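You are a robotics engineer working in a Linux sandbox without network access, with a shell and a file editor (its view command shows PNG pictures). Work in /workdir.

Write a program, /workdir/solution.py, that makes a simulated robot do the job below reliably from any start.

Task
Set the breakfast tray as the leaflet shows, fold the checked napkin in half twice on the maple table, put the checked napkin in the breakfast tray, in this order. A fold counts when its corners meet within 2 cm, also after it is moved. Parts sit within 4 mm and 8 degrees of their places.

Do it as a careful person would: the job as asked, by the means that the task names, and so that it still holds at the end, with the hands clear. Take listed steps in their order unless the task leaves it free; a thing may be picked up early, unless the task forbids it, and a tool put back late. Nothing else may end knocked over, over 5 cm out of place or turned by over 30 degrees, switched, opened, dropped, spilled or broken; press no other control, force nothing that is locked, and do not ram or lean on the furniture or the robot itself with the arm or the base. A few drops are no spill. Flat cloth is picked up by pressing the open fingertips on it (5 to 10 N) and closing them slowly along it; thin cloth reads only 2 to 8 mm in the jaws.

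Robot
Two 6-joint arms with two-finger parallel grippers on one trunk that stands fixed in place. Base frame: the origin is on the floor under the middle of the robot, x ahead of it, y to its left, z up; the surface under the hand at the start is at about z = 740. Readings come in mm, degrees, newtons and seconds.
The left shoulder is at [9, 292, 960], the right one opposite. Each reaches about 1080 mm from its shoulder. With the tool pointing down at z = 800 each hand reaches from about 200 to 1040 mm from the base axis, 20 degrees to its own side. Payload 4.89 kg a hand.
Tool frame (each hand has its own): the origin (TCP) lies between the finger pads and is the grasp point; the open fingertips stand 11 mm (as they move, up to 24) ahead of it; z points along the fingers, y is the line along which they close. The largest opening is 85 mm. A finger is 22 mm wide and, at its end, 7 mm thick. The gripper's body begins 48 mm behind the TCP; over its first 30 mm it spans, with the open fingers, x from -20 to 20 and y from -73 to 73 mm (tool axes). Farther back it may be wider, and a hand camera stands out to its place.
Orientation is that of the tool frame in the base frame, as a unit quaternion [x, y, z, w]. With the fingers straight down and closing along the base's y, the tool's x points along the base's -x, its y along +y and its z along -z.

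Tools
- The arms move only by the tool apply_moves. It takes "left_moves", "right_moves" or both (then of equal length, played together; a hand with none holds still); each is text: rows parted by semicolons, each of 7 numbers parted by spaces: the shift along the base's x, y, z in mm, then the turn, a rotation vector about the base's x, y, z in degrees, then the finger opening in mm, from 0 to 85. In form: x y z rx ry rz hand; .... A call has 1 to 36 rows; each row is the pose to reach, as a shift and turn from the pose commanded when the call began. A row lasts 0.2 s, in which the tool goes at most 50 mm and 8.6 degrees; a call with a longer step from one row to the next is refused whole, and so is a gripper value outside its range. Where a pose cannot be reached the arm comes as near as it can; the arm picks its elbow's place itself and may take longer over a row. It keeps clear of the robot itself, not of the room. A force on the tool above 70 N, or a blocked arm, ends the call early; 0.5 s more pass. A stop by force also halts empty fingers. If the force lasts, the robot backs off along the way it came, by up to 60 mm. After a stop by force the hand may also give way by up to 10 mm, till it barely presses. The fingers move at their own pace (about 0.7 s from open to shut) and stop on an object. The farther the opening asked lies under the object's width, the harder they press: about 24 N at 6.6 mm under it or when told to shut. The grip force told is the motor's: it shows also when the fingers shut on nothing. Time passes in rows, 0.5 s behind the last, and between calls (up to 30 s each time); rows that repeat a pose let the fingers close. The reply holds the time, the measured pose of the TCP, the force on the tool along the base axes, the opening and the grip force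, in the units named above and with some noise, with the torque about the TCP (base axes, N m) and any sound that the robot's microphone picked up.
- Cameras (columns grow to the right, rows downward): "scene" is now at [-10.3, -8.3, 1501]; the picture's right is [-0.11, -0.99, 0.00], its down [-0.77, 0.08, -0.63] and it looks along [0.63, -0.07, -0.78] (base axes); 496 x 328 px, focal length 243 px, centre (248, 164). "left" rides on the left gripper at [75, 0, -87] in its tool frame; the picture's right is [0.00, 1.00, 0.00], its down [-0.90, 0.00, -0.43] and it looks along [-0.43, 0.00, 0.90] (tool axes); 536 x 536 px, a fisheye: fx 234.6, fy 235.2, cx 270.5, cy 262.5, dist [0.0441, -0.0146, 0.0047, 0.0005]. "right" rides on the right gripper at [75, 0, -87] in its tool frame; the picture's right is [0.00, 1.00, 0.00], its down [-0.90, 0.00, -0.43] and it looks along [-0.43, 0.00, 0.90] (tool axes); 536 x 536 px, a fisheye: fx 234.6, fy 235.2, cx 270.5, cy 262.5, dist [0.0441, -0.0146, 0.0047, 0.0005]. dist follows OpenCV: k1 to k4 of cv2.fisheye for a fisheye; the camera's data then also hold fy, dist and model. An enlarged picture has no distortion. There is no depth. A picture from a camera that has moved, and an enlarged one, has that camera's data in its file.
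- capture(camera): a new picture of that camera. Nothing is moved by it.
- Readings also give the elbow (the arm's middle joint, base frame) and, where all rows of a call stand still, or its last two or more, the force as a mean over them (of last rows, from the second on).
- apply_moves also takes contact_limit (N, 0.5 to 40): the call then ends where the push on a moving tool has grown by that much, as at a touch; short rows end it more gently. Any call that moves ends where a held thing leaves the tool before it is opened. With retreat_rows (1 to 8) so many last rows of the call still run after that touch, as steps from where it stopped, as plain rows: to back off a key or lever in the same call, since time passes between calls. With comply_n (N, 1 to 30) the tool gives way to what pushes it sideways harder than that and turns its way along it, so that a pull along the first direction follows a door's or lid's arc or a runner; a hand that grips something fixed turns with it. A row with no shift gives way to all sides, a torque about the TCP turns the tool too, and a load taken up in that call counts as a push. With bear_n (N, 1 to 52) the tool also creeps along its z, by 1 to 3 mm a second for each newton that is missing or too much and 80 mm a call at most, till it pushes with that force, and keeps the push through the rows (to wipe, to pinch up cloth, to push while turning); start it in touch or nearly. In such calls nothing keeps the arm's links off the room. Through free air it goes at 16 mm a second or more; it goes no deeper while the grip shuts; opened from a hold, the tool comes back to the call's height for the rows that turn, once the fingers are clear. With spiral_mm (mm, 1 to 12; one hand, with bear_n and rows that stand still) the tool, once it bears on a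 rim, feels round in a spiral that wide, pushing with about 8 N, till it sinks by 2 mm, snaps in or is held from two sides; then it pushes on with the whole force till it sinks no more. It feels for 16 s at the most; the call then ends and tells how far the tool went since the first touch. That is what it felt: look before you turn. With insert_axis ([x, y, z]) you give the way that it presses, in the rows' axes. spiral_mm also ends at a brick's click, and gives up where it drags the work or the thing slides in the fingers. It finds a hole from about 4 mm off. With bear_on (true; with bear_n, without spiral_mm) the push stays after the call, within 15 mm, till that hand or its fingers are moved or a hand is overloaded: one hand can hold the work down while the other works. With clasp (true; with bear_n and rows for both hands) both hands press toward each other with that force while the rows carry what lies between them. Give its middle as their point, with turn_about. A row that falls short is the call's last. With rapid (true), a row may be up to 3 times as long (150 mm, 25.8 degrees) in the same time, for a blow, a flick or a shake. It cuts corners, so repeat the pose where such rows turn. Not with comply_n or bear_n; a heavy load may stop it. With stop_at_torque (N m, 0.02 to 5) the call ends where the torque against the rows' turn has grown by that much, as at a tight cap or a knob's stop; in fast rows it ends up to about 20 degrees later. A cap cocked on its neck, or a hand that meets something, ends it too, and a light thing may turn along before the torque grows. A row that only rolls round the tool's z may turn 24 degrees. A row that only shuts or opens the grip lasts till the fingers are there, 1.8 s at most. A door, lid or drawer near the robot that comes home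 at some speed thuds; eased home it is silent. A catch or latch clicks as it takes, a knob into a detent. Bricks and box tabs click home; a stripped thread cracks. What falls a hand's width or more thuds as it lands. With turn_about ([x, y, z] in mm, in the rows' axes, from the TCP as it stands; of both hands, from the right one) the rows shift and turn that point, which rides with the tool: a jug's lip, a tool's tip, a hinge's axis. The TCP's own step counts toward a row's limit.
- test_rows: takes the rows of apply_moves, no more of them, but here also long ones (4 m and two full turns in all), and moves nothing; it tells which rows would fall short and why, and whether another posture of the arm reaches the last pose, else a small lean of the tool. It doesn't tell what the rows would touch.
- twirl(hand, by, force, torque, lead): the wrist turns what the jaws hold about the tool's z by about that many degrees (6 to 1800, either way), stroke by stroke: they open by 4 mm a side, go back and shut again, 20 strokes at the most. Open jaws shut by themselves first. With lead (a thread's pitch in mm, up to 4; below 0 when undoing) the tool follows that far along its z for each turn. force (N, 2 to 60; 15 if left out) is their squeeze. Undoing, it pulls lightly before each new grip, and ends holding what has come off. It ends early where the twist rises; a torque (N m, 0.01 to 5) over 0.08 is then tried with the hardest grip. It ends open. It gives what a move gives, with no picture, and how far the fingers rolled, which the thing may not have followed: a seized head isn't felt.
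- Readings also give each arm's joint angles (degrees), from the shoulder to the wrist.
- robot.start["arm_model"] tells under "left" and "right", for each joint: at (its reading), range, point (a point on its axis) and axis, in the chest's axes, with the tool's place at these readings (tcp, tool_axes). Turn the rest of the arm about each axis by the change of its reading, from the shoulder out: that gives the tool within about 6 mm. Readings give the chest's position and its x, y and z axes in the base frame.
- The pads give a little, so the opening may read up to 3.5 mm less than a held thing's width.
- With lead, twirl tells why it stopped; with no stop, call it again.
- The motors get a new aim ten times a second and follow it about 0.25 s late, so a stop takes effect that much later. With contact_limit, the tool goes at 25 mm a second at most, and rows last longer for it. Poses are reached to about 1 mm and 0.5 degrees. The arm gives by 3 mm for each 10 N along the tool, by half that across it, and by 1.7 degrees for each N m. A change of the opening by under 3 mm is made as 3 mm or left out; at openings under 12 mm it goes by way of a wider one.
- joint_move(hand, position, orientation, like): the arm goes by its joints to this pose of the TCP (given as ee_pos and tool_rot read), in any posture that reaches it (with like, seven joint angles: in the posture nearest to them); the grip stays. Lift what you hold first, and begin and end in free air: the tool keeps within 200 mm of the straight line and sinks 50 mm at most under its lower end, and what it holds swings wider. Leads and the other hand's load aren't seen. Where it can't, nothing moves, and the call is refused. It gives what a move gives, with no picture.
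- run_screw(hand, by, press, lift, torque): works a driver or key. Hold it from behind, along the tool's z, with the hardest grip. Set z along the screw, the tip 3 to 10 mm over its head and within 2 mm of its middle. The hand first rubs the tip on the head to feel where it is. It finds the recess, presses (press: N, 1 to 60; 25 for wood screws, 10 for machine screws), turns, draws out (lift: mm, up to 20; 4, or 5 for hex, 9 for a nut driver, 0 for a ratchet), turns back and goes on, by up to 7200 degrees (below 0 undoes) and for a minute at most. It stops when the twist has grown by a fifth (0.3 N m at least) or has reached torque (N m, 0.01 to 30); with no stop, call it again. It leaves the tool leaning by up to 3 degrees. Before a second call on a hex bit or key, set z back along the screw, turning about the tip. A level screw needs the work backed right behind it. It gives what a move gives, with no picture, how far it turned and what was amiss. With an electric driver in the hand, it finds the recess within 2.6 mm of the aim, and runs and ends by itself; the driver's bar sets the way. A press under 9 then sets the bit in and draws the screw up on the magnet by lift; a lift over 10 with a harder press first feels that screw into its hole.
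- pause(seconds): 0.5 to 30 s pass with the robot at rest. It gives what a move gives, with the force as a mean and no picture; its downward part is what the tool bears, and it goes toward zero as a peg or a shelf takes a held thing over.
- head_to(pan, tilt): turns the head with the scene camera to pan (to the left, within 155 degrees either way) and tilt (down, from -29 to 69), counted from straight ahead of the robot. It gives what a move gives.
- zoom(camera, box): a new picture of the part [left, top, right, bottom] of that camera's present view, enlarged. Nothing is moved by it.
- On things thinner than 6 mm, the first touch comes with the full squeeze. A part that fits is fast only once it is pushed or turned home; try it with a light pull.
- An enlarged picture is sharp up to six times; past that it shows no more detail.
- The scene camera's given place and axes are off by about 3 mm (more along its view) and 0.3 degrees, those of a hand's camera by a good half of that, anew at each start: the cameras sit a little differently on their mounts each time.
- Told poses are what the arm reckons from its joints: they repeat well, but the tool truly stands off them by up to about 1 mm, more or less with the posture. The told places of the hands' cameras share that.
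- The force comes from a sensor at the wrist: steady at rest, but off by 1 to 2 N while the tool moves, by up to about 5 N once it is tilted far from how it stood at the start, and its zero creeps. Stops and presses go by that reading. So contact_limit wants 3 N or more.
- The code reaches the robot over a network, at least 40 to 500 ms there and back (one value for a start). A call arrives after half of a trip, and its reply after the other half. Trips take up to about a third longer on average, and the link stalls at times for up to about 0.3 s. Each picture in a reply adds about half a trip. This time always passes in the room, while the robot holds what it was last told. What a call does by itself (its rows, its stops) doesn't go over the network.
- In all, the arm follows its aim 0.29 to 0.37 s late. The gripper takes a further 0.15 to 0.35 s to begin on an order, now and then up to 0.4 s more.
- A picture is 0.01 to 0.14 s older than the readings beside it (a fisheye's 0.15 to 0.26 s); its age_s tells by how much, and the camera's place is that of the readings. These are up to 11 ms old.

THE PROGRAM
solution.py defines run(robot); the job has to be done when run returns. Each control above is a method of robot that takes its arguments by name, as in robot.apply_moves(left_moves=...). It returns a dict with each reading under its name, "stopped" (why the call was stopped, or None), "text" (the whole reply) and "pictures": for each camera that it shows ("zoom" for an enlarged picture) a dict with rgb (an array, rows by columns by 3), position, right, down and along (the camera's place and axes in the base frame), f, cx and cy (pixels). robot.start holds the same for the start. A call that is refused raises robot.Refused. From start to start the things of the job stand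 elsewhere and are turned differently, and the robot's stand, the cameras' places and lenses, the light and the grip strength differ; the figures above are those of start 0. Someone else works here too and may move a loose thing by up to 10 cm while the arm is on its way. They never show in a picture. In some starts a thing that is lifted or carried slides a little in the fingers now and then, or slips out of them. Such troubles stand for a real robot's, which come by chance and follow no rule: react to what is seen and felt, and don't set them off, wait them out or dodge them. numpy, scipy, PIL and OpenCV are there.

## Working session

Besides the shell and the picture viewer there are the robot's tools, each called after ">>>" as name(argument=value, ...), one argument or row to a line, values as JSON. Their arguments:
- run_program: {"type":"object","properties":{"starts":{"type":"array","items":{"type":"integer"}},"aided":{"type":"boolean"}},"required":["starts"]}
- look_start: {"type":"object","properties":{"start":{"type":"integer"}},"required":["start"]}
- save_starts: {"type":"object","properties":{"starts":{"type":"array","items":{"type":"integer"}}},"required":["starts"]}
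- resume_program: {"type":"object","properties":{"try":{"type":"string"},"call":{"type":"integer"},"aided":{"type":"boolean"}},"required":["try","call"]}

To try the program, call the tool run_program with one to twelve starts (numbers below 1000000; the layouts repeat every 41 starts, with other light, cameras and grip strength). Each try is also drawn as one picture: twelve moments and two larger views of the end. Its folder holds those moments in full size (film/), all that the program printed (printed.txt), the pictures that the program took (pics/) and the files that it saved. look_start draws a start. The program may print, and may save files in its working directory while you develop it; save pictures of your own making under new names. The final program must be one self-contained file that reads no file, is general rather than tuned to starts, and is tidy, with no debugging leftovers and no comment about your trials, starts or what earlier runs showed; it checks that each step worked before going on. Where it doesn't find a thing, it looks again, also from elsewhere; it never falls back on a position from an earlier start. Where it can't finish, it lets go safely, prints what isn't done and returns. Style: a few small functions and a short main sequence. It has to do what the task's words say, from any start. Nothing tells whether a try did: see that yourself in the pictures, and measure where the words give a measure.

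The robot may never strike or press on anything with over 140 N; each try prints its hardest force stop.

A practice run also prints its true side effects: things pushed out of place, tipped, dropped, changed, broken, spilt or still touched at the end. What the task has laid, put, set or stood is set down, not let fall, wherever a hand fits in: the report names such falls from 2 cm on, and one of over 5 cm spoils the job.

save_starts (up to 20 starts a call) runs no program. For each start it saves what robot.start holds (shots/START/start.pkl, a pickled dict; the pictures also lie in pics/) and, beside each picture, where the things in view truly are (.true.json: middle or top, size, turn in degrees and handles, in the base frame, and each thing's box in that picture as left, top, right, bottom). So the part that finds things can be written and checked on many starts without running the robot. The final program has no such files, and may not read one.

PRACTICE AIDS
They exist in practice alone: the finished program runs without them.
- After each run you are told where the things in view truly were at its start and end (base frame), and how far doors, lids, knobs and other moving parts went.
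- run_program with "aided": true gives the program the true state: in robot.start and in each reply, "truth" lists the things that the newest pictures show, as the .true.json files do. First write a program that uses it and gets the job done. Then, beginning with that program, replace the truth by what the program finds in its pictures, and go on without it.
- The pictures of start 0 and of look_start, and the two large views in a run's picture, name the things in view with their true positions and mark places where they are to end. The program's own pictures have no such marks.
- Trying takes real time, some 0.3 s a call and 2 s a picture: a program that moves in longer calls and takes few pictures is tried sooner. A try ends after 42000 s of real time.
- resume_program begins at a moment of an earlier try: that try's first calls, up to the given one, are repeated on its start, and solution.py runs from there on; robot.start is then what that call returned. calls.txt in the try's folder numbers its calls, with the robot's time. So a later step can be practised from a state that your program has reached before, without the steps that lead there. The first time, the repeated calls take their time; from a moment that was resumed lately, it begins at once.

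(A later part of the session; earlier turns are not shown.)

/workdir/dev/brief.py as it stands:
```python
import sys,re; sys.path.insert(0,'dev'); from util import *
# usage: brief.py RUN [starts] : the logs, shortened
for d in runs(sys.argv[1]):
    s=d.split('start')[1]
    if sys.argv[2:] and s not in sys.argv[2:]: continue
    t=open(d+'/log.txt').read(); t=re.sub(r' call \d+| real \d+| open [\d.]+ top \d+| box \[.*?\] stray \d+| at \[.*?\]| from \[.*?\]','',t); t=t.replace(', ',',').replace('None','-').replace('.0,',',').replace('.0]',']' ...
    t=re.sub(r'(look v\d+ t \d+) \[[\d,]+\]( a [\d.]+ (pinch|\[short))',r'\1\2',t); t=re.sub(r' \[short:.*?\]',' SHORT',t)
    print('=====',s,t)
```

```bash
cd /workdir; python dev/brief.py 027 1 5 7 13 | grep -v '^egg\|^    egg\|^salt\|^pepper\|^calib' | cut -c1-330
```

```text
===== 1 
check v1 t 10 [119,14,169,160,114,175] a 0.23 [[58,52,20],[23,-60,2],[19,-56,14],[-100,64,1]] pinch [2.3] un [2.3] trail right
look v2 t 35 [60,198,228,237,222,271] a 0.57
TRAY t 259.2
look v3 t 262 a 0.57 pinch [2.1,2.1] un [2.1,2.1] hold 123 p16 flaws [20,-] turn -37/-37 LAY
look v4 t 296 [262,223,227,262,374,310] a 0.75 [[-127,152,-32],[125,90,3],[113,-133,1],[-111,-109,-24]] pinch [7.1,2.1] un [7.1,1.6] hold 124 p133 flaws [8,-] turn 87/87 LAY
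look v5 t 328 a 0.82 pinch [2.1,2.1] un [2.1,2.1] hold 134 p172 flaws [-,1] turn -94/-94 LAY
look v6 t 359 a 0.72 pinch [2.1,2.1] hold 234 p376 flaws [3,18] turn 4/4 >254 w [2.1,2.1] un [2.1,2.1]
look v7 t 390 [98,287,125,272,303,298] a 0.65 [[44,138,2],[-54,140,1],[-58,-146,12],[66,-132,1]] pinch [2.1,2.1] hold 259 p392 flaws [2,4] turn -1/-1 >263 w [2.1,2.1]
half v9 t 411 [193,295,190,288,353,344] w [2.1,2.1] seen [[-5,147],[-6,-140]] true [[-8,148,1],[162,148,92],[164,-147,92],[-4,-140,1]]
 held t 414 w [2.1,2.1] [16,294,15,290,292,293] [[-29,14,1],[-13,17,2],[-11,-277,1],[-26,-276,1]] tip z 10 lean [-0.  0.] un [2.1,2.1]
check v10 t 422 [1,292,2,291,291,292] a 0.49 [[-4,145,2],[-3,146,2],[2,-146,1],[4,-146,1]]
check v11 t 436 [2,291,4,292,290,293] a 0.50 [[-2,145,2],[0,146,2],[0,-145,1],[3,-147,1]]
check v12 t 447 [1,290,15,288,290,288] a 0.50 [[28,142,2],[29,142,2],[-35,-142,-8],[-22,-142,-16]] tip [299. 117.] edge 1 [[63,288,2],[64,288,2],[0,5,-8],[13,5,-16]] SHORT
 scooped t 459 w [2.1,85.1] [3,282,8,285,284,283] [[53,264,1],[51,262,2],[-12,-12,17],[-5,-15,15]] tip z 3 lean [ 0. 50.] pinch [2.1]
half v14 t 479 [3,244,7,247,245,245] w [2.1,2.1] seen [[-15,61],[-16,-76]] true [[-17,62,1],[-15,60,1],[181,76,145],[181,70,148]]
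 held t 483 w [2.1,2.1] [3,25,6,24,25,24] [[-21,5,1],[-19,3,1],[-13,9,24],[-14,3,24]] tip z 10 lean [24. 45.] un [2.1]
 slip t 489 w [2.1,42.1] [4,24,6,24,24,24] [[-21,8,1],[-19,5,1],[-13,10,24],[-14,4,24]] tip z 10 lean [25. 45.]
 slipped [2,9,6,2,7,4] [[-21,7,1],[-20,5,1],[-19,13,5],[-21,9,1]] out [-1.    0.01]
check v15 t 498 [2,9,6,2,7,4] a 0.26 [[-1,-2,1],[0,-4,1],[1,4,5],[-1,0,1]] TRAY AGAIN
check v16 t 518 [2,13,10,2,12,4] a 0.26 [[0,-2,-8],[2,-3,-8],[-2,6,1],[0,0,-7]] tip [ 294. -117.] edge 1 [[2,-8,-8],[4,-9,-8],[0,0,1],[2,-6,-7]] SHORT
 scooped t 529 w [85.1,2.8] [4,17,5,9,13,12] [[-8,10,12],[-5,8,10],[-9,20,21],[-9,16,18]] tip z 3 lean [ -1. -50.]
 slip t 542 w [85.1,2.8] [4,17,6,8,14,11] [[-10,2,27],[-8,2,24],[-15,10,37],[-13,6,33]] tip z 15 lean [  0. -40.]
 slipped [1,17,14,6,17,6] [[-19,1,7],[-19,1,6],[-25,12,18],[-23,5,6]] out [-0.98  0.17]
check v17 t 550 [1,17,14,6,17,6] a 0.27 [[2,-4,7],[2,-4,6],[-4,7,18],[-2,0,6]] TRAY AGAIN STOWED off [-22.  16.]
DONE t 558.6

===== 5 
check v1 t 13 [117,11,164,125,124,156] a 0.20 pinch [5.9] pinch [5.5] un [3] trail right
look v2 t 55 [104,116,138,237,153,245] a 0.37 [[67,-82,1],[-37,-91,1],[-43,24,10],[14,149,1]]
look v3 t 59 [104,116,138,237,153,245] a 0.37 [[67,-82,1],[-37,-91,1],[-43,24,10],[14,149,1]]
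TRAY t 326.3
look v4 t 329 [104,116,138,237,153,245] a 0.37 [[67,-82,1],[-37,-91,1],[-43,24,10],[14,149,1]]
look v5 t 333 [104,116,138,237,153,245] a 0.37 [[67,-82,1],[-37,-91,1],[-43,24,10],[14,149,1]] pinch [8.1,1.9] hold 196 p276 flaws [4,9] turn 6/6 >231 w [3.3,1.9] un [3.3,1.9]
look v6 t 372 a 0.38 pinch [8.9,0] un [0] pinch [0] un [0]
look v7 t 412 a 0.36 pinch [5.2,4.8]
look v8 t 435 a 0.37 pinch [1.9,1.5] un [1.9,1.5] hold 134 p178 flaws [-,3] turn -30/-30 LAY
look v9 t 469 a 0.55 pinch [3.7,4.1] hold 214 p244 flaws [20,2] turn 48/48 >221 w [3.3,1.9] un [3.3,1.9]
look v10 t 505 [234,93,282,96,309,232] a 0.59 [[38,-140,1],[40,94,1],[-22,163,1],[-56,-117,6]] pinch [1.9,5.2] hold 255 p382 flaws [4,4] turn -7/-7 >263 w [1.9,1.9]
half v12 t 529 [281,200,294,188,357,337] w [1.9,1.9] seen [[-25,126],[-6,-154]] true [[-5,-155,1],[-16,126,2],[160,147,95],[157,-147,96]]
 held t 533 w [1.9,1.9] [286,5,294,15,289,291] [[-8,-275,1],[-16,11,1],[-13,14,3],[6,-279,3]] tip z 10 lean [-0. -0.] un [1.9,1.9]
check v13 t 542 [289,13,292,7,288,294] a 0.49 [[6,-143,1],[2,146,1],[-12,144,1],[4,-148,6]]
check v14 t 559 [290,14,293,6,289,294] a 0.50 [[-1,-144,1],[9,146,1],[-5,145,1],[-2,-148,6]]
check v15 t 572 [287,14,291,11,286,292] a 0.50 [[-31,-138,-10],[41,140,1],[27,142,1],[-36,-142,-1]] tip [298. 116.] edge 1 [[5,6,-10],[77,284,1],[63,286,1],[0,2,-1]] SHORT
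 scooped t 590 w [1.5,84.7] [283,14,288,10,281,290] [[4,-11,7],[75,263,1],[61,264,1],[-1,-17,13]] tip z 2 lean [ 0. 50.] pinch [1.9]
half v17 t 612 [237,18,243,7,238,242] w [1.5,1.9] seen [[-25,56],[-14,-86]] true [[179,69,141],[-17,43,10],[-13,58,1],[180,71,148]]
 held t 618 w [1.5,1.9] [16,20,32,9,26,22] [[-8,-5,25],[-12,-12,11],[-7,4,1],[-14,-3,31]] tip z 18 lean [25. 45.] un [1.9]
 slip t 625 w [1.5,42.5] [18,18,32,9,26,23] [[-8,-5,25],[-12,-11,9],[-6,4,1],[-14,-3,31]] tip z 17 lean [25. 45.]
 slipped [8,18,17,9,21,12] [[-22,-9,7],[-14,-11,6],[-6,4,1],[-19,-1,11]] out [-1.   -0.08]
check v18 t 634 [8,18,17,9,21,12] a 0.25 [[-7,-5,7],[1,-7,6],[9,8,1],[-4,3,11]] TRAY AGAIN
check v19 t 660 [9,18,18,11,23,13] a 0.25 [[-6,-7,6],[3,-6,5],[7,11,0],[-5,3,11]] tip [ 295. -117.] edge 0 [[-2,-13,6],[7,-12,5],[11,5,0],[-1,-3,11]] SHORT
 scooped t 673 w [85.1,3.7] [9,16,18,18,21,22] [[-14,6,14],[-6,6,10],[1,20,15],[-14,20,25]] tip z 5 lean [  1. -51.]
 slip t 687 w [85.1,3.3] [6,17,16,19,19,22] [[-7,-9,26],[-6,-4,22],[-17,7,28],[-20,-4,39]] tip z 14 lean [ -0. -40.]
 slipped [8,17,10,12,17,16] [[-20,-13,9],[-14,-8,8],[-27,3,10],[-28,-6,15]] out [-0.92 -0.4 ]
check v20 t 696 [8,17,10,12,17,16] a 0.26 [[2,-7,9],[8,-2,8],[-5,9,10],[-6,0,15]] TRAY AGAIN STOWED off [-17. -24.]
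DONE t 709.4

===== 7 
check v1 t 9 [105,21,191,193,121,175] a 0.26 [[58,65,3],[32,-37,1],[42,-55,1],[-131,27,1]] pinch [2.3] un [2.1] trail right
look v2 t 34 [68,270,227,272,201,321] a 0.44
look v3 t 37 [68,270,227,272,201,321] a 0.45
TRAY t 273.9
look v4 t 276 [68,270,227,272,201,321] a 0.44
look v5 t 279 a 0.44 pinch [6.5,2.1] un [2.3,2.1] hold 136 p171 flaws [-,1] turn -29/-29 LAY
look v6 t 309 a 0.55 pinch [2.1,2.1] hold 243 p391 flaws [5,1] turn 9/9 >263 w [2.1,2.1]
half v8 t 330 [183,294,185,289,349,341] w [2.1,2.1] seen [[-2,139],[8,-146]] true [[3,-149,1],[162,-147,92],[161,147,96],[2,140,1]]
 held t 334 w [2.1,2.1] [18,293,13,291,293,292] [[-21,-278,1],[-3,-278,1],[-13,15,6],[-25,13,1]] tip z 11 lean [-0.  0.] un [2.1,2.1]
check v9 t 342 [2,292,6,291,293,290] a 0.49 [[2,-146,1],[3,-145,2],[-5,147,3],[0,145,1]]
check v10 t 358 [3,292,5,294,295,291] a 0.50 [[-4,-148,1],[-5,-145,1],[2,147,2],[7,146,1]]
check v11 t 369 [7,290,5,294,294,291] a 0.49 [[-38,-143,-6],[-40,-139,0],[36,141,2],[42,140,1]] tip [353. 118.] edge 1 [[-3,2,-6],[-4,6,0],[72,286,2],[77,285,1]]
 scooped t 382 w [2.1,85.3] [5,285,5,288,287,286] [[-3,-14,10],[-7,-11,11],[69,264,2],[74,263,1]] tip z 1 lean [ 0. 55.] pinch [1.6]
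half v13 t 402 [4,238,13,230,239,229] w [2.1,1.6] seen - true [[179,77,146],[179,80,143],[-11,62,1],[-8,60,13]]
half v15 t 410 [4,240,12,231,240,231] w [2.1,1.6] seen - true [[179,77,146],[180,80,144],[-12,60,1],[-9,60,13]]
half v17 t 420 [4,239,13,230,240,229] w [2.1,1.6] seen [[-17,52],[-13,-68]] true [[179,78,146],[179,81,143],[-12,61,1],[-8,62,13]]
 held t 424 w [2.1,1.6] [3,27,6,19,25,21] [[-11,2,22],[-10,5,22],[-14,-11,1],[-12,-9,6]] tip z 11 lean [25. 45.] un [1.6]
 slip t 430 w [2.1,41.6] [3,27,6,20,25,22] [[-11,2,22],[-10,5,22],[-15,-11,1],[-12,-10,6]] tip z 11 lean [25. 45.]
 slipped [8,23,3,18,19,21] [[-18,8,1],[-12,11,6],[-15,-11,1],[-13,-9,1]] out [-1.   -0.03]
check v18 t 438 [8,23,3,18,19,21] a 0.27 [[-4,8,1],[2,11,6],[0,-11,1],[2,-9,1]] TRAY AGAIN
check v19 t 455 [9,23,2,20,21,21] a 0.27 [[-6,8,-5],[-2,12,3],[4,-10,0],[4,-8,1]] tip [ 350. -118.] edge 1 [[1,0,-5],[4,4,3],[10,-18,0],[11,-16,1]]
 NOT scooped t 469 w [85.3,29.6] [9,27,5,20,21,25] [[-15,32,3],[-12,39,8],[-6,14,-1],[-3,16,3]] tip z 110 lean [0. 0.]
check v20 t 471 [9,27,5,20,21,25] a 0.27 [[-6,7,3],[-3,14,8],[3,-11,-1],[6,-9,3]] TRAY AGAIN
check v21 t 486 [10,26,4,21,20,25] a 0.27 [[-6,6,-2],[-4,14,4],[4,-10,-2],[6,-10,1]] tip [ 344. -118.] edge 2 [[2,-2,-2],[5,5,4],[12,-19,-2],[15,-18,1]]
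 NOT scooped t 501 w [85.3,29.9] [9,27,4,21,21,25] [[-21,31,-2],[-17,38,2],[-10,13,-4],[-9,14,0]] tip z 110 lean [0. 0.]
check v22 t 503 [9,27,4,21,21,25] a 0.27 [[-7,7,-2],[-3,14,2],[4,-11,-4],[5,-10,0]] TRAY AGAIN [STOP: stopped in row 3 (right hand): the held thing left the tool; the comma]
check v23 t 518 [8,27,5,21,23,25] a 0.27 [[-7,8,-3],[-3,14,0],[5,-12,-5],[6,-10,-1]]
check v24 t 527 [10,27,4,22,22,26] a 0.27 [[-5,8,-15],[-4,14,-7],[5,-11,-11],[5,-10,-7]] tip [ 337. -117.] edge 1 [[4,0,-15],[5,6,-7],[14,-19,-11],[14,-18,-7]]
 scooped t 537 w [85.3,2.9] [9,30,4,21,24,27] [[-16,16,19],[-12,23,23],[-8,-2,6],[-7,1,8]] tip z 4 lean [  1. -56.]
 slip t 551 w [85.3,2.9] [7,28,3,22,23,27] [[-6,17,35],[0,20,38],[-7,2,18],[-4,3,18]] tip z 14 lean [  0. -41.]
 slipped [7,25,2,20,21,23] [[-10,29,6],[-4,32,8],[-10,8,6],[-8,9,7]] out [-0.29  0.96]
check v25 t 558 [7,25,2,20,21,23] a 0.28 [[-2,10,6],[4,12,8],[-2,-12,6],[0,-10,7]] TRAY AGAIN STOWED off [-14. -17.]
DONE t 566.5

===== 13 
check v1 t 13 [105,22,149,142,119,128] a 0.23 [[58,51,14],[8,-40,1],[18,-60,1],[-83,50,1]] pinch [1.9] un [1.9] trail right
look v2 t 42 [58,284,223,239,250,297] a 0.57
look v3 t 46 [58,284,223,239,250,297] a 0.57
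TRAY t 368.3
look v4 t 371 [58,284,223,239,250,297] a 0.57
look v5 t 375 a 0.57 pinch [1.9,1.1] hold 240 p183 flaws [20,20] turn -177/3 >242 w [1.9,1.1] un [1.9,1.1]
look v6 t 410 a 0.37 pinch [4.4,9.6] un [1.9,9.2] hold 135 p170 flaws [1,-] turn 43/43 LAY
look v7 t 445 a 0.31 pinch [3.3] un [3] trail right
look v8 t 474 a 0.38 pinch [2.2,1.9] un [2.2,1.9] hold 136 p184 flaws [-,3] turn -21/-21 LAY
look v9 t 508 a 0.50 pinch [1.9,1.9] hold 249 p380 flaws [6,2] turn 9/9 >254 w [1.9,1.9]
half v11 t 534 [187,283,175,274,350,312] w [1.9,1.9] seen [[-12,131],[-0,-151]] true [[-2,-151,1],[158,-140,97],[165,143,93],[8,122,18]]
 held t 539 w [1.9,1.9] [18,283,10,284,283,284] [[-18,-268,1],[0,-268,2],[-10,15,2],[-14,16,11]] tip z 9 lean [-0. -0.] un [1.9,1.9]
check v12 t 548 [2,284,11,291,282,293] a 0.50 [[2,-143,1],[3,-145,1],[-6,139,6],[1,148,7]]
check v13 t 567 [2,286,12,293,284,295] a 0.51 [[0,-144,1],[0,-146,1],[-4,140,6],[4,149,7]]
check v14 t 581 [8,286,11,292,284,294] a 0.51 [[-32,-140,-11],[-36,-141,-4],[30,137,6],[38,143,8]] tip [349. 117.] edge 1 [[4,4,-11],[1,3,-4],[66,281,6],[75,287,8]]
 scooped t 596 w [1.9,85.1] [3,282,12,289,280,291] [[-7,-15,13],[-8,-17,15],[56,258,6],[65,265,8]] tip z 2 lean [-0. 55.] pinch [1.5]
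half v16 t 620 [2,238,13,245,237,246] w [1.9,1.5] seen [[-14,82],[-24,-61]] true [[180,74,146],[181,73,147],[-7,82,1],[-17,73,1]]
 held t 626 w [1.9,1.5] [3,26,13,28,24,29] [[-13,7,25],[-15,6,27],[-16,8,1],[-26,-1,1]] tip z 12 lean [25. 45.] un [1.5]
 slip t 634 w [1.9,41.4] [3,26,13,27,24,28] [[-13,7,25],[-15,6,27],[-15,11,1],[-25,2,1]] tip z 11 lean [25. 45.]
 slipped [4,7,14,10,7,12] [[-22,12,1],[-21,13,5],[-15,11,1],[-26,3,1]] out [-1.    0.07]
check v17 t 643 [4,7,14,10,7,12] a 0.26 [[-1,2,1],[0,3,5],[6,1,1],[-5,-7,1]] TRAY AGAIN
check v18 t 666 [8,11,14,12,6,16] a 0.26 [[-1,2,-8],[-4,2,-1],[5,4,-7],[1,-8,-12]] tip [ 347. -116.] edge 0 [[3,-3,-8],[0,-3,-1],[9,-2,-7],[5,-14,-12]]
 scooped t 678 w [85.1,3.7] [2,9,13,13,8,14] [[-10,17,18],[-10,18,20],[-3,16,14],[-11,6,12]] tip z 5 lean [  1. -56.]
 slip t 693 w [85.1,3] [2,10,12,12,8,14] [[-7,14,33],[-7,15,35],[-1,14,27],[-9,5,26]] tip z 15 lean [ -0. -41.]
 slipped [4,4,12,10,4,12] [[-15,21,7],[-12,22,10],[-11,22,6],[-16,11,6]] out [-0.64  0.77]
check v19 t 702 [4,4,12,10,4,12] a 0.27 [[-2,2,7],[2,3,10],[2,3,6],[-2,-8,6]] TRAY AGAIN STOWED off [-24.  18.]
DONE t 714.6
```

```bash
cd /workdir; python dev/brief.py 027 16 22 25 29 | grep -v '^egg\|^    egg\|^salt\|^pepper\|^calib' | cut -c1-330
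```

```text
===== 16 
check v1 t 14 [118,15,199,173,110,192] a 0.24 pinch [10.5] pinch [6.8] un [2.8] trail right
look v2 t 59 [142,225,172,150,282,194] a 0.44 [[83,-94,1],[-59,-92,1],[-89,130,1],[66,56,1]]
look v3 t 64 [142,225,172,150,282,194] a 0.44 [[83,-94,1],[-59,-92,1],[-89,130,1],[66,56,1]]
TRAY t 362.2
look v4 t 365 [142,225,172,150,282,194] a 0.44 [[83,-94,1],[-59,-92,1],[-89,130,1],[66,56,1]]
look v5 t 369 [142,225,172,150,282,194] a 0.44 [[83,-94,1],[-59,-92,1],[-89,130,1],[66,56,1]] pinch [1.9,1.9] un [1.9,1.9] hold 134 p191 flaws [1,-] turn 2/2 LAY
look v6 t 405 [167,181,264,259,346,217] a 0.70 [[160,72,1],[44,-47,0],[-110,-144,1],[-94,120,1]] pinch [1.9,1.9] hold 238 p389 flaws [4,5] turn -3/-3 >263 w [1.9,1.9]
half v8 t 432 [282,198,290,195,351,343] w [1.9,1.9] seen - true [[-9,147,1],[-9,-135,1],[166,-143,94],[163,147,93]]
half v10 t 442 [283,201,290,194,352,344] w [1.9,1.9] seen [[-7,148],[-12,-133]] true [[-8,149,1],[-12,-134,1],[166,-143,93],[163,147,93]]
 held t 447 w [1.9,1.9] [285,15,289,19,286,289] [[-30,12,1],[-29,-273,1],[-14,-274,2],[-11,15,1]] tip z 10 lean [-0.  0.] un [1.9,1.9]
check v11 t 456 [285,3,290,5,286,289] a 0.51 [[-1,142,1],[1,-143,1],[-2,-144,2],[1,146,3]]
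check v12 t 476 [289,3,292,4,289,292] a 0.51 [[-3,144,1],[4,-145,1],[1,-145,2],[-1,147,3]]
check v13 t 490 [288,5,292,5,288,292] a 0.51 [[30,140,1],[-29,-142,-8],[-33,-141,-5],[33,143,3]] tip [297. 117.] edge -1 [[66,286,1],[7,4,-8],[3,5,-5],[69,289,3]] SHORT
 scooped t 506 w [1.9,85.2] [282,6,287,3,284,285] [[56,263,1],[-3,-13,12],[-7,-14,16],[58,265,2]] tip z 2 lean [ 0. 50.] pinch [2.5]
half v15 t 529 [240,4,243,4,243,240] w [1.9,1.9] seen [[-10,79],[-20,-62]] true [[-14,81,4],[181,72,144],[182,74,147],[-12,83,1]]
 held t 534 w [1.9,1.9] [22,4,27,5,23,26] [[-24,7,6],[-11,3,23],[-13,5,26],[-23,9,1]] tip z 12 lean [25. 45.] un [1.9]
 slip t 542 w [1.9,41.9] [23,4,28,5,24,27] [[-23,11,5],[-11,3,23],[-13,5,26],[-22,13,1]] tip z 11 lean [25. 45.]
 slipped [8,2,6,3,7,7] [[-24,11,2],[-17,8,3],[-18,9,4],[-22,13,1]] out [-1.    0.08]
check v16 t 552 [8,2,6,3,7,7] a 0.25 [[-4,1,2],[3,-2,3],[2,-1,4],[-2,3,1]] TRAY AGAIN
check v17 t 578 [8,2,12,10,8,11] a 0.26 [[-5,-2,-4],[3,0,-2],[2,0,0],[0,2,-12]] tip [ 293. -118.] edge -1 [[0,-3,-4],[8,-2,-2],[7,-1,0],[5,0,-12]] SHORT
 scooped t 592 w [84.9,3.7] [9,5,5,5,7,4] [[-12,14,19],[-4,17,17],[-7,18,21],[-8,15,17]] tip z 5 lean [  0. -50.]
 slip t 606 w [84.9,2.8] [9,4,8,1,8,8] [[-11,-9,30],[-16,-2,30],[-17,-4,33],[-12,-9,30]] tip z 14 lean [ -0. -40.]
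 slipped [10,2,12,2,10,12] [[-23,-15,8],[-26,-5,8],[-28,-6,9],[-23,-16,6]] out [-0.78 -0.63]
check v18 t 617 [10,2,12,2,10,12] a 0.26 [[2,-4,8],[-1,6,8],[-3,4,9],[2,-6,6]] TRAY AGAIN STOWED off [-21.  16.]
DONE t 631.6

===== 22 
check v1 t 9 [116,20,155,156,106,140] a 0.21 [[53,59,14],[13,-49,1],[33,-45,3],[-100,34,1]] pinch [5.7] pinch [6.1] un [5.7] trail right
look v2 t 50 [137,233,53,196,213,247] a 0.35 [[62,-89,10],[-71,-121,2],[-22,107,1],[31,104,1]]
look v3 t 52 [137,233,53,196,213,247] a 0.35 [[62,-89,10],[-71,-121,2],[-22,107,1],[31,104,1]]
TRAY t 296.9
look v4 t 299 [137,233,53,196,213,247] a 0.35 [[62,-89,10],[-71,-121,2],[-22,107,1],[31,104,1]]
look v5 t 302 [137,233,53,196,213,247] a 0.35 [[62,-89,10],[-71,-121,2],[-22,107,1],[31,104,1]] pinch [3,1.5] hold 219 p254 flaws [2,8] turn -25/-25 >261 w [3,1.5] un [3,1.5]
look v6 t 336 a 0.29 pinch [6.5] pinch [1.9] un [1.9] trail right
look v7 t 375 a 0.48 pinch [5.7,1.9] un [1.5,1.9] hold 110 p100 flaws [24,-] turn -47/-47 LAY
look v8 t 408 [158,108,191,273,239,249] a 0.61 [[-53,140,16],[75,48,1],[78,-60,10],[-100,-129,7]] pinch [1.9,1.9] hold 248 p254 flaws [1,20] turn -13/-13 >252 w [1.9,1.9] un [1.9,1.9]
look v9 t 439 [117,276,127,265,306,287] a 0.68 [[62,136,2],[-55,134,1],[-66,-142,1],[60,-129,8]] pinch [1.5,1.9] hold 252 p383 flaws [15,3] turn -1/-1 >256 w [1.5,1.9] un [1.5,1.9]
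look v10 t 470 [92,271,73,281,314,259] a 0.60 [[-30,158,1],[52,117,1],[22,-152,1],[-45,-123,7]] pinch [1.9,1.9] hold 263 p380 flaws [4,10] turn -6/-6 >259 w [1.9,1.9]
half v11 t 490 [187,281,199,277,349,329] w [1.9,1.9] seen - true [[160,144,95],[-1,132,1],[-5,-148,1],[164,-132,104]]
half v13 t 500 [188,283,201,276,350,331] w [1.9,1.9] seen [[-5,144],[-17,-147]] true [[160,144,95],[-3,134,1],[-9,-148,1],[163,-132,103]]
 held t 504 w [1.9,1.9] [15,295,28,274,295,275] [[-12,13,5],[-26,14,1],[-36,-281,1],[-18,-261,9]] tip z 10 lean [0. 0.] un [1.9,1.9]
check v14 t 512 [6,293,23,274,291,276] a 0.50 [[0,141,5],[4,143,1],[-8,-150,1],[6,-133,7]]
check v15 t 528 [6,295,23,274,292,277] a 0.51 [[-5,141,5],[-1,144,1],[-3,-151,1],[10,-133,7]]
check v16 t 539 [6,291,24,273,289,276] a 0.51 [[26,137,5],[30,139,1],[-34,-145,-10],[-20,-132,5]] tip [296. 117.] edge -3 [[65,285,5],[69,287,1],[5,3,-10],[19,16,5]] SHORT
 scooped t 552 w [1.9,85.1] [7,285,18,271,282,274] [[53,261,5],[58,263,1],[-3,-15,13],[8,-6,2]] tip z 2 lean [ 0. 50.] pinch [1.5]
half v18 t 573 [10,238,21,232,242,228] w [1.9,1.5] seen [[-14,53],[-9,-88]] true [[-11,54,1],[-12,52,10],[181,72,147],[181,58,131]]
 held t 577 w [1.9,1.5] [4,23,18,25,24,24] [[-13,8,1],[-16,6,2],[-13,1,24],[-2,-10,14]] tip z 11 lean [25. 45.] un [1.5]
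 slip t 583 w [1.9,42.6] [4,22,18,24,24,23] [[-13,8,1],[-16,6,3],[-14,1,24],[-3,-10,14]] tip z 11 lean [25. 45.]
 slipped [3,10,25,20,13,21] [[-13,8,1],[-16,7,1],[-25,4,2],[-5,-8,11]] out [-1.   -0.03]
check v19 t 592 [3,10,25,20,13,21] a 0.25 [[2,5,1],[-1,4,1],[-10,1,2],[10,-11,11]] TRAY AGAIN
check v20 t 611 [4,10,22,18,14,18] a 0.26 [[2,6,1],[-1,3,1],[-10,-1,1],[9,-9,9]]
check v21 t 622 [5,10,23,20,14,18] a 0.26 [[2,6,-4],[-1,3,-2],[-10,-1,-3],[8,-9,8]] tip [ 292. -118.] edge -3 [[12,1,-4],[9,-2,-2],[0,-6,-3],[18,-14,8]] SHORT
 scooped t 631 w [85.1,3] [5,10,19,12,15,13] [[0,18,15],[-4,16,16],[-13,12,19],[3,8,9]] tip z 5 lean [  1. -51.]
 slip t 645 w [85.1,2.7] [4,10,20,11,14,12] [[-14,9,27],[-13,5,28],[-14,-4,33],[-5,8,20]] tip z 15 lean [  0. -40.]
 slipped [2,5,23,20,7,20] [[-25,2,6],[-24,0,7],[-25,-5,6],[-8,9,14]] out [-0.96 -0.28]
check v22 t 654 [2,5,23,20,7,20] a 0.27 [[-4,0,6],[-4,-2,7],[-4,-6,6],[12,8,14]] TRAY AGAIN STOWED off [-28.  19.]
DONE t 662.4

===== 25 
check v1 t 8 [102,26,161,167,98,136] a 0.22 [[56,55,1],[13,-38,1],[39,-42,2],[-108,24,1]] pinch [4.5] un [2.5] trail right
look v2 t 31 [103,81,186,134,63,236] a 0.40
look v3 t 33 [103,81,186,134,63,236] a 0.40
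END Trouble('no loose salt shaker is to be seen')

TRAY t 268.3
look v4 t 270 [103,81,186,134,63,236] a 0.40
look v5 t 273 a 0.40 pinch [1.5,2] un [1.5,2] hold 124 p161 flaws [-,3] turn 71/71 LAY
look v6 t 304 [280,138,259,200,317,316] a 0.61 [[-78,-153,11],[-87,127,1],[50,137,15],[114,-112,49]] pinch [2.5,2] hold 248 p383 flaws [11,2] turn 2/2 >259 w [2.5,2]
half v8 t 324 [290,206,295,184,354,348] w [2.5,2] seen [[-6,150],[-0,-142]] true [[159,-148,94],[170,141,107],[-6,151,1],[0,-144,2]]
 held t 327 w [2.5,2] [289,35,294,10,294,291] [[-7,-277,4],[0,12,13],[-33,16,1],[-17,-278,4]] tip z 11 lean [-0. -0.] un [2.5,2]
check v9 t 335 [292,16,299,6,297,293] a 0.50 [[-8,-146,3],[14,144,2],[-2,150,2],[-4,-148,1]]
check v10 t 350 [292,16,298,6,296,294] a 0.50 [[-9,-146,3],[14,145,3],[-1,150,2],[-4,-148,1]]
check v11 t 360 [291,15,297,6,295,293] a 0.51 [[-40,-140,-2],[44,138,3],[31,146,2],[-36,-144,-5]] tip [298. 117.] edge -0 [[0,1,-2],[84,280,3],[71,287,2],[4,-2,-5]] SHORT
 scooped t 371 w [1.5,84.5] [287,14,288,7,290,284] [[-4,-18,16],[76,257,2],[64,264,2],[2,-17,12]] tip z 2 lean [ 0. 50.] pinch [2]
half v13 t 391 [239,9,243,5,245,237] w [1.5,2] seen [[-23,78],[-22,-58]] true [[180,73,151],[-10,84,7],[-17,78,6],[179,69,149]]
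 held t 395 w [1.5,2] [27,9,24,6,27,25] [[-16,1,27],[-9,1,1],[-16,-5,1],[-14,-4,25]] tip z 11 lean [25. 45.] un [2]
 slip t 400 w [1.5,42.5] [27,10,24,6,26,25] [[-17,1,27],[-10,3,1],[-17,-4,1],[-15,-4,25]] tip z 11 lean [25. 45.]
 slipped [13,9,8,3,10,13] [[-23,5,3],[-10,3,1],[-17,-3,1],[-23,2,2]] out [-1.   -0.01]
check v14 t 408 [13,9,8,3,10,13] a 0.26 [[-5,3,3],[8,1,1],[1,-5,1],[-5,0,2]] TRAY AGAIN [STOP: stopped in row 3 (right hand): the held thing left the tool; the comma]
check v15 t 423 [13,9,9,3,10,14] a 0.26 [[-5,2,0],[8,4,-1],[3,-4,-1],[-5,-1,0]] tip [ 296. -120.] edge -0 [[-2,-2,0],[11,0,-1],[6,-8,-1],[-2,-5,0]] SHORT
 NOT scooped t 437 w [85.2,30.5] [12,11,8,6,13,12] [[-23,35,2],[-12,37,-1],[-15,28,-6],[-22,31,-3]] tip z 110 lean [-0.  0.]
check v16 t 438 [12,11,8,6,13,12] a 0.25 [[-5,2,2],[6,4,-1],[3,-5,-6],[-4,-2,-3]] TRAY AGAIN [STOP: stopped in row 3 (right hand): the held thing left the tool; the comma]
check v17 t 453 [12,10,7,7,13,11] a 0.26 [[-5,2,2],[6,4,-3],[3,-5,-6],[-3,-2,-3]] tip [ 289. -116.] edge -0 [[-1,-5,2],[10,-3,-3],[7,-12,-6],[1,-9,-3]] SHORT
 scooped t 462 w [85.2,2.8] [13,11,7,7,13,13] [[-14,13,20],[-3,14,13],[-9,5,11],[-14,8,15]] tip z 2 lean [  0. -50.]
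 slip t 475 w [85.2,2.8] [13,10,8,4,11,13] [[-11,12,35],[0,13,28],[-8,7,26],[-12,10,32]] tip z 15 lean [  1. -40.]
 slipped [9,10,8,6,11,11] [[-14,23,14],[-9,24,6],[-14,15,6],[-18,20,10]] out [-0.48  0.87]
check v18 t 483 [9,10,8,6,11,11] a 0.26 [[0,2,14],[5,4,6],[0,-6,6],[-4,0,10]] TRAY AGAIN STOWED off [-23.  14.]
DONE t 488.9

===== 29 
check v1 t 9 [119,76,204,140,191,169] a 0.27 pinch [0] pinch [4.3] un [2.5] trail right
look v2 t 46 [91,186,245,287,216,335] a 0.47
look v3 t 49 [91,186,245,287,216,335] a 0.48
TRAY t 283.9
look v4 t 286 [91,186,245,287,216,335] a 0.47
look v5 t 289 a 0.48 pinch [4,1.9] un [1.9,1.9] hold 117 p161 flaws [-,2] turn 39/39 LAY
look v6 t 320 [286,146,283,159,341,304] a 0.63 [[-72,-157,3],[-78,129,1],[66,155,1],[84,-127,6]] pinch [1.9,1.9] hold 252 p382 flaws [6,1] turn 1/1 >262 w [1.9,1.9]
half v7 t 342 [279,170,288,189,353,316] w [1.9,1.9] seen - true [[165,-148,91],[153,131,91],[11,157,1],[0,-131,1]]
half v9 t 349 [279,170,289,188,354,316] w [1.9,1.9] seen [[15,160],[0,-130]] true [[164,-148,91],[153,131,91],[11,158,1],[0,-131,1]]
 held t 352 w [1.9,1.9] [277,22,291,11,293,276] [[-26,-277,1],[-20,0,2],[-35,16,1],[-37,-275,1]] tip z 11 lean [-0. -0.] un [1.9,1.9]
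check v10 t 360 [282,8,292,8,289,285] a 0.47 [[-6,-142,3],[1,140,3],[3,147,1],[1,-145,1]] pinch [5.3,1.9] hold 265 p386 flaws [1,4] turn -2/-2 >263 w [1.9,1.9]
half v11 t 380 [289,193,285,192,349,343] w [1.9,1.9] seen - true [[165,-146,94],[165,143,93],[-5,144,1],[-3,-141,1]]
half v13 t 387 [290,193,286,191,350,343] w [1.9,1.9] seen [[2,151],[-2,-144]] true [[164,-147,94],[165,143,93],[-5,145,1],[-3,-141,1]]
 held t 391 w [1.9,1.9] [288,29,287,18,288,289] [[-13,-276,3],[-5,12,1],[-34,11,1],[-31,-276,1]] tip z 10 lean [0. 0.] un [1.9,1.9]
check v14 t 398 [270,16,291,8,285,276] a 0.46 [[0,-137,1],[-4,133,1],[0,148,1],[6,-143,1]] pinch [1.6] un [1.6] trail right
look v15 t 424 a 0.40 pinch [1.9,3.1] un [1.9,3.1] hold 121 p177 flaws [2,-] turn -42/-42 LAY
look v16 t 455 a 0.34 pinch [1.9,1.9] hold 171 p249 flaws [5,8] turn 95/95 >203 w [1.9,1.9] un [1.9,1.9]
look v17 t 491 [130,231,112,267,305,244] a 0.52 [[-30,-158,19],[77,-86,2],[30,140,1],[-76,104,1]] pinch [1.9,1.9] un [1.9,1.9] hold 134 p169 flaws [5,-] turn 5/5 LAY
look v18 t 521 [232,213,272,205,311,340] a 0.71 [[95,-111,1],[112,118,35],[-98,133,1],[-108,-139,1]] pinch [1.9,2.5] hold 241 p392 flaws [2,4] turn -2/-2 >263 w [1.9,2.5]
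half v19 t 542 [283,185,293,195,350,340] w [1.9,2.5] seen - true [[-12,-145,5],[1,138,1],[161,146,94],[163,-147,91]]
half v21 t 549 [283,185,293,194,349,340] w [1.9,2.5] seen [[-1,141],[-17,-144]] true [[-11,-145,6],[1,138,1],[161,146,94],[163,-147,92]]
 held t 553 w [1.9,2.5] [290,9,293,16,294,290] [[-43,-277,5],[-20,12,1],[-12,15,2],[-27,-278,2]] tip z 10 lean [-0. -0.] un [1.9,2.5]
check v22 t 561 [292,8,290,2,291,290] a 0.49 [[-13,-145,3],[17,145,1],[9,145,1],[-12,-144,4]]
check v23 t 576 [292,9,289,2,291,290] a 0.50 [[-2,-146,3],[6,146,1],[-2,145,1],[-2,-144,4]]
check v24 t 587 [292,10,287,2,289,290] a 0.50 [[-35,-142,-6],[40,140,1],[30,140,1],[-34,-140,-5]] tip [299. 117.] edge -0 [[0,4,-6],[75,286,1],[65,286,1],[1,6,-5]] SHORT
 scooped t 599 w [1.9,85.2] [286,10,283,2,283,285] [[-7,-15,15],[61,262,1],[51,262,1],[-8,-14,16]] tip z 2 lean [ 0. 50.] pinch [1.9]
half v26 t 620 [243,14,241,2,241,242] w [1.9,1.9] seen [[-11,97],[-19,-53]] true [[180,73,149],[-14,75,3],[-10,88,1],[181,72,147]]
 held t 624 w [1.9,1.9] [22,15,24,1,24,22] [[-15,7,25],[-19,-3,6],[-14,10,1],[-14,6,25]] tip z 11 lean [25. 45.] un [1.9]
 slip t 630 w [1.9,42.5] [22,15,24,1,24,22] [[-14,7,25],[-19,-3,6],[-13,10,1],[-13,6,25]] tip z 11 lean [25. 45.]
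 slipped [13,14,6,7,12,12] [[-25,10,4],[-20,-2,2],[-13,10,1],[-18,10,4]] out [-1.    0.07]
check v27 t 638 [13,14,6,7,12,12] a 0.25 [[-6,3,4],[-1,-9,2],[6,3,1],[1,3,4]] TRAY AGAIN
check v28 t 655 [13,14,6,6,12,12] a 0.25 [[-6,1,-1],[2,-9,-1],[4,5,-3],[0,3,0]] tip [ 299. -118.] edge -0 [[-6,-3,-1],[3,-13,-1],[5,1,-3],[0,-1,0]] SHORT
 scooped t 664 w [84.9,3.7] [17,12,10,6,14,16] [[-14,16,24],[-7,7,12],[-2,17,16],[-9,19,23]] tip z 6 lean [  0. -51.] SHORT SHORT SHORT SHORT SHORT SHORT
 slip t 680 w [84.9,2.8] [14,13,13,5,17,14] [[2,2,41],[-1,0,27],[-11,-6,33],[-3,0,41]] tip z 14 lean [-0. -0.]
 slipped [10,13,7,8,11,7] [[15,-22,21],[10,-17,14],[6,-28,19],[7,-21,19]] out [ 0.47 -0.88]
check v29 t 686 [10,13,7,8,11,7] a 0.27 [[6,0,21],[0,5,14],[-4,-6,19],[-2,1,19]]
END Enough()
 t 688.6
```

```bash
cd /workdir; python dev/brief.py 027 20 33 | grep -v '^egg\|^    egg\|^salt\|^pepper\|^calib' | cut -c1-260; python dev/brief.py 027 25 | grep '^egg\|^    egg\|^salt\|^pepper\|^calib' | cut -c1-260
```

```text
===== 20 
check v1 t 10 [107,50,210,148,154,168] a 0.27 pinch [2.2] un [1.9] trail right
look v2 t 36 [88,147,217,258,107,338] a 0.58
look v3 t 39 [88,147,217,258,107,338] a 0.57
TRAY t 284.6
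look v4 t 287 [88,147,217,258,107,338] a 0.58
look v5 t 290 a 0.57 pinch [1.9,1.9] un [2.2,1.9] hold 136 p180 flaws [-,1] turn 33/33 LAY
look v6 t 322 [282,146,231,224,280,339] a 0.73 [[-87,-140,4],[-94,142,1],[47,106,1],[135,-108,1]] pinch [1.9,1.9] hold 249 p391 flaws [2,3] turn 2/2 >263 w [1.9,1.9]
half v8 t 345 [289,196,281,193,357,332] w [1.9,1.9] seen - true [[165,-148,92],[165,141,84],[-12,148,1],[-4,-133,1]]
half v10 t 353 [289,196,283,192,358,334] w [1.9,1.9] seen [[-11,150],[-14,-134]] true [[165,-148,92],[165,141,85],[-12,149,1],[-4,-134,1]]
 held t 357 w [1.9,1.9] [284,35,288,2,289,284] [[-15,-279,2],[3,4,1],[-32,9,1],[-17,-279,1]] tip z 10 lean [-0. -0.] un [1.9,1.9]
check v11 t 365 [279,20,291,16,288,281] a 0.50 [[-6,-141,1],[6,138,1],[-12,147,1],[10,-143,1]]
check v12 t 381 [279,20,291,17,287,281] a 0.50 [[-8,-140,1],[9,138,1],[-9,146,1],[9,-144,1]]
check v13 t 393 [277,19,290,18,285,281] a 0.50 [[-38,-134,-13],[38,132,1],[24,144,1],[-24,-142,-4]] tip [347. 116.] edge -2 [[2,6,-13],[78,272,1],[63,284,1],[15,-2,-4]]
 scooped t 406 w [1.5,84.7] [273,19,291,22,280,283] [[-8,-8,10],[70,253,1],[55,265,1],[5,-22,0]] tip z 3 lean [ 0. 55.] pinch [4.4]
half v15 t 426 [226,147,189,206,310,214] w [1.5,1.9] seen - true [[181,75,139],[-5,75,11],[-61,-61,2],[121,-96,40]]
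half v17 t 435 [227,138,189,207,305,213] w [1.5,1.9] seen - true [[181,76,139],[-6,74,11],[-60,-53,3],[122,-94,36]]
half v19 t 443 [228,135,190,207,305,212] w [1.5,1.9] seen - true [[181,76,139],[-8,73,11],[-61,-51,3],[121,-93,36]]
 held t 447 w [1.5,1.9] [15,136,165,189,141,196] [[-9,7,20],[-21,8,11],[-76,-116,3],[83,-158,10]] tip z 11 lean [25. 45.] un [1.9]
 slip t 453 w [1.5,42.2] [15,136,170,193,142,199] [[-9,7,20],[-21,7,11],[-74,-118,3],[91,-158,9]] tip z 11 lean [25. 45.]
 slipped [10,136,170,197,137,201] [[-17,7,4],[-23,8,12],[-74,-118,3],[91,-158,9]] out [-1.  0.]
check v20 t 462 [10,136,170,197,137,201] a 0.36 pinch [4.4,0] un [0] pinch [5.2] un [1.9,1.9] hold 133 p160 flaws [7,-] turn -19/-19 LAY
look v21 t 504 [5,144,159,171,149,168] a 0.32 [[-68,-18,8],[-64,-18,7],[74,-61,1],[58,97,10]] pinch [1.9] un [1.9] trail right
look v22 t 530 a 0.43 pinch [1.9] un [1.9] trail right
look v23 t 556 [231,242,214,239,381,28] a 0.45
look v24 t 559 a 0.45 pinch [3,4.8] un [3,1.9] hold 143 p100 flaws [16,-] turn -160/20 LAY
look v25 t 590 a 0.46 pinch [3.3,3.7] un [3.3,2.2] hold 143 p160 flaws [3,-] turn -115/65 LAY
look v26 t 624 a 0.40 pinch [1.9,7] un [1.9,3.7] hold 113 p125 flaws [16,-] turn -56/-56 LAY
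look v27 t 657 a 0.37 pinch [5.2,1.9] un [1.9,1.9] hold 140 p149 flaws [5,-] turn -11/-11 LAY
look v28 t 689 [255,194,258,209,339,313] a 0.73 [[116,126,1],[86,-127,9],[-108,-128,1],[-93,130,5]]
END Enough()
 t 693.2

===== 33 
check v1 t 12 [131,18,189,187,116,184] a 0.25 pinch [8] pinch [7.2] un [2.5] trail right
look v2 t 54 [69,127,199,274,79,325] a 0.41
look v3 t 57 [69,127,199,274,79,325] a 0.40
TRAY t 303.2
look v4 t 306 [69,127,199,274,79,325] a 0.42
look v5 t 309 a 0.40 pinch [3.2,5.2] un [2,2.5] hold 112 p139 flaws [-,2] turn -141/39 LAY
look v6 t 342 [275,138,196,164,197,328] a 0.65 [[-76,-101,3],[-44,172,4],[36,60,3],[84,-130,1]] pinch [2,4.8] hold 245 p387 flaws [5,2] turn -7/-7 >263 w [2,1.5]
half v8 t 365 [289,181,288,219,374,326] w [2,1.5] seen [[6,172],[-31,-115]] true [[170,-148,101],[159,141,89],[3,172,3],[-22,-115,1]]
 held t 370 w [1.5,1.5] [288,21,292,14,295,286] [[-36,-275,6],[-15,12,2],[-34,20,3],[-49,-272,1]] tip z 12 lean [0. 0.] un [1.5,1.5]
check v9 t 378 [282,11,295,4,293,284] a 0.46 [[-2,-143,2],[4,139,2],[2,150,3],[-5,-145,1]] [STOP: stopped in row 2 (left hand): the held thing left the tool; the comman] pinch [42,41.5]
look v10 t 397 [281,12,296,4,293,284] a 0.46 [[-2,-143,2],[4,138,2],[4,150,3],[-6,-146,1]] pinch [2,2] hold 264 p356 flaws [4,3] turn 179/-1 >263 w [2,2] un [2,2]
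look v11 t 430 [288,31,294,16,296,288] a 0.30 [[6,-146,1],[17,142,4],[-13,149,1],[-10,-145,1]] pinch [6.8,4] hold 258 p393 flaws [2,1] turn 0/0 >263 w [5.5,3.5]
half v12 t 452 [297,20,285,18,294,289] w [5.5,3.5] seen - true [[163,-151,17],[162,146,17],[150,142,1],[164,-143,1]]
half v13 t 460 [296,21,286,18,294,289] w [5.5,3.5] seen - true [[162,-150,17],[161,146,17],[148,143,1],[159,-143,1]] un [5.5,3.5]
look v14 t 471 [292,10,287,27,295,285] a 0.37 [[12,-149,1],[6,143,2],[-4,146,1],[-14,-141,1]] pinch [6.5,6] hold 264 p395 flaws [1,1] turn 0/0 >263 w [6,6]
half v15 t 493 [296,18,289,21,299,288] w [6,6] seen - true [[166,-150,16],[161,146,18],[157,148,1],[154,-141,1]]
half v16 t 501 [296,17,289,20,298,289] w [6,6] seen - true [[166,-150,17],[159,146,18],[156,147,1],[156,-142,1]] un [6,6]
look v17 t 512 [293,18,288,26,297,286] a 0.37 [[17,-149,1],[5,144,2],[-13,146,1],[-8,-142,1]] pinch [3.5,6] hold 264 p395 flaws [2,1] turn 1/1 >263 w [3.5,6]
half v18 t 534 [296,19,291,17,298,290] w [3.5,6] seen - true [[161,-149,16],[162,147,20],[161,149,1],[156,-142,1]]
half v19 t 542 [295,19,291,18,298,289] w [3.5,6] seen - true [[159,-149,17],[158,146,20],[161,149,1],[154,-142,1]] un [3.5,6]
look v20 t 553 [292,17,290,25,296,287] a 0.37 [[8,-148,1],[12,144,2],[-4,148,1],[-16,-142,1]] pinch [5.2,6] un [4.8,4] hold 143 p192 flaws [-,1] turn 1/1 LAY
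look v21 t 586 [211,38,172,61,197,196] a 0.37 [[-104,34,1],[106,11,5],[85,-21,1],[-87,-25,1]] pinch [2,2] un [2,2] hold 111 p170 flaws [-,1] turn 11/11 LAY
look v22 t 619 a 0.63 pinch [2,2.8] hold 211 p279 flaws [19,2] turn 3/3 >224 w [2,2.8] un [2,2.8]
look v23 t 653 [287,110,220,113,257,291] a 0.64 [[-64,130,1],[-38,-156,7],[54,-98,2],[48,122,2]] pinch [2,2] hold 260 p381 flaws [2,11] turn 3/3 >259 w [2,2]
half v25 t 675 [267,213,286,202,354,336] w [2,2] seen [[-20,139],[-16,-150]] true [[164,147,93],[171,-119,108],[-11,-147,1],[-16,139,1]]
 held t 680 w [2,2] [266,37,287,12,289,265] [[-12,17,4],[4,-248,14],[-22,-272,2],[-23,15,1]] tip z 10 lean [ 0. -0.] un [2,2]
check v26 t 688 [274,30,294,9,290,277] a 0.46 [[-21,139,1],[27,-131,13],[6,-150,3],[-13,143,1]]
END Enough()
 t 693.0

calib [-1,-1] [-4.8,3.8] [0.2,0.8]
egg cu t40 c40 found [-7.6,9.3] tilt 0 see [-0.4,0.5] w 48.5  w 48.0 seat [-0.1,0.2] False high [0,-0.1,1.3]  sits [1,1.8]
egg cu t66 c57 found [-8.5,8.5] tilt 0 see [-1.4,0.2] w 44.0 MISS
egg cu t81 c67 found [-9.7,7.9] tilt 12 see [-0.5,1.2] w 48.0  w 48.0 seat [-0.2,-0.5] False high [0.1,-0.3,1.3]  sits [1.8,1.9]
egg    t107 c84 found [-11.7,9.1] tilt 1 see [-0.4,0.8] w 41.5  w 41.5 seat [-0.4,0.2] [1,1.8] high [0.3,0.3,3.3]  rel [1,1,4]
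    egg [0.1,1,-0.2] [0.5,6.8] 6.8 true 6 turn w 40.5
    egg [-1.6,-2.1,-0.2] [-6.6,-4.4] 7.9 true 8 turn w 41.5
    egg [-1.7,-2.3,0] [-3,-2.7] 4.1 true 4 sits [2.3,3.1]
egg    t176 c137 found [-6.2,10.6] tilt 11 see [-1.5,0.9] w 41.5  w 41.5 seat [0.7,-0] [1.8,1.9] high [0.2,-0.4,5]  rel [1,1,5]
    egg [0.2,-2,0.2] [2.1,-1.4] 2.5 true 3 sits [0,2.5]
salt s t207 c160 found [-8.1,8.2] tilt 0 see [-0.4,1.2] w 29.5  [STOP: stopped in row 15 (right hand): the held thing left the tool; the comm] w 24.5 seat [-1,-1] False
salt s t230 c179 found ?
salt s t243 c194 found ?
```

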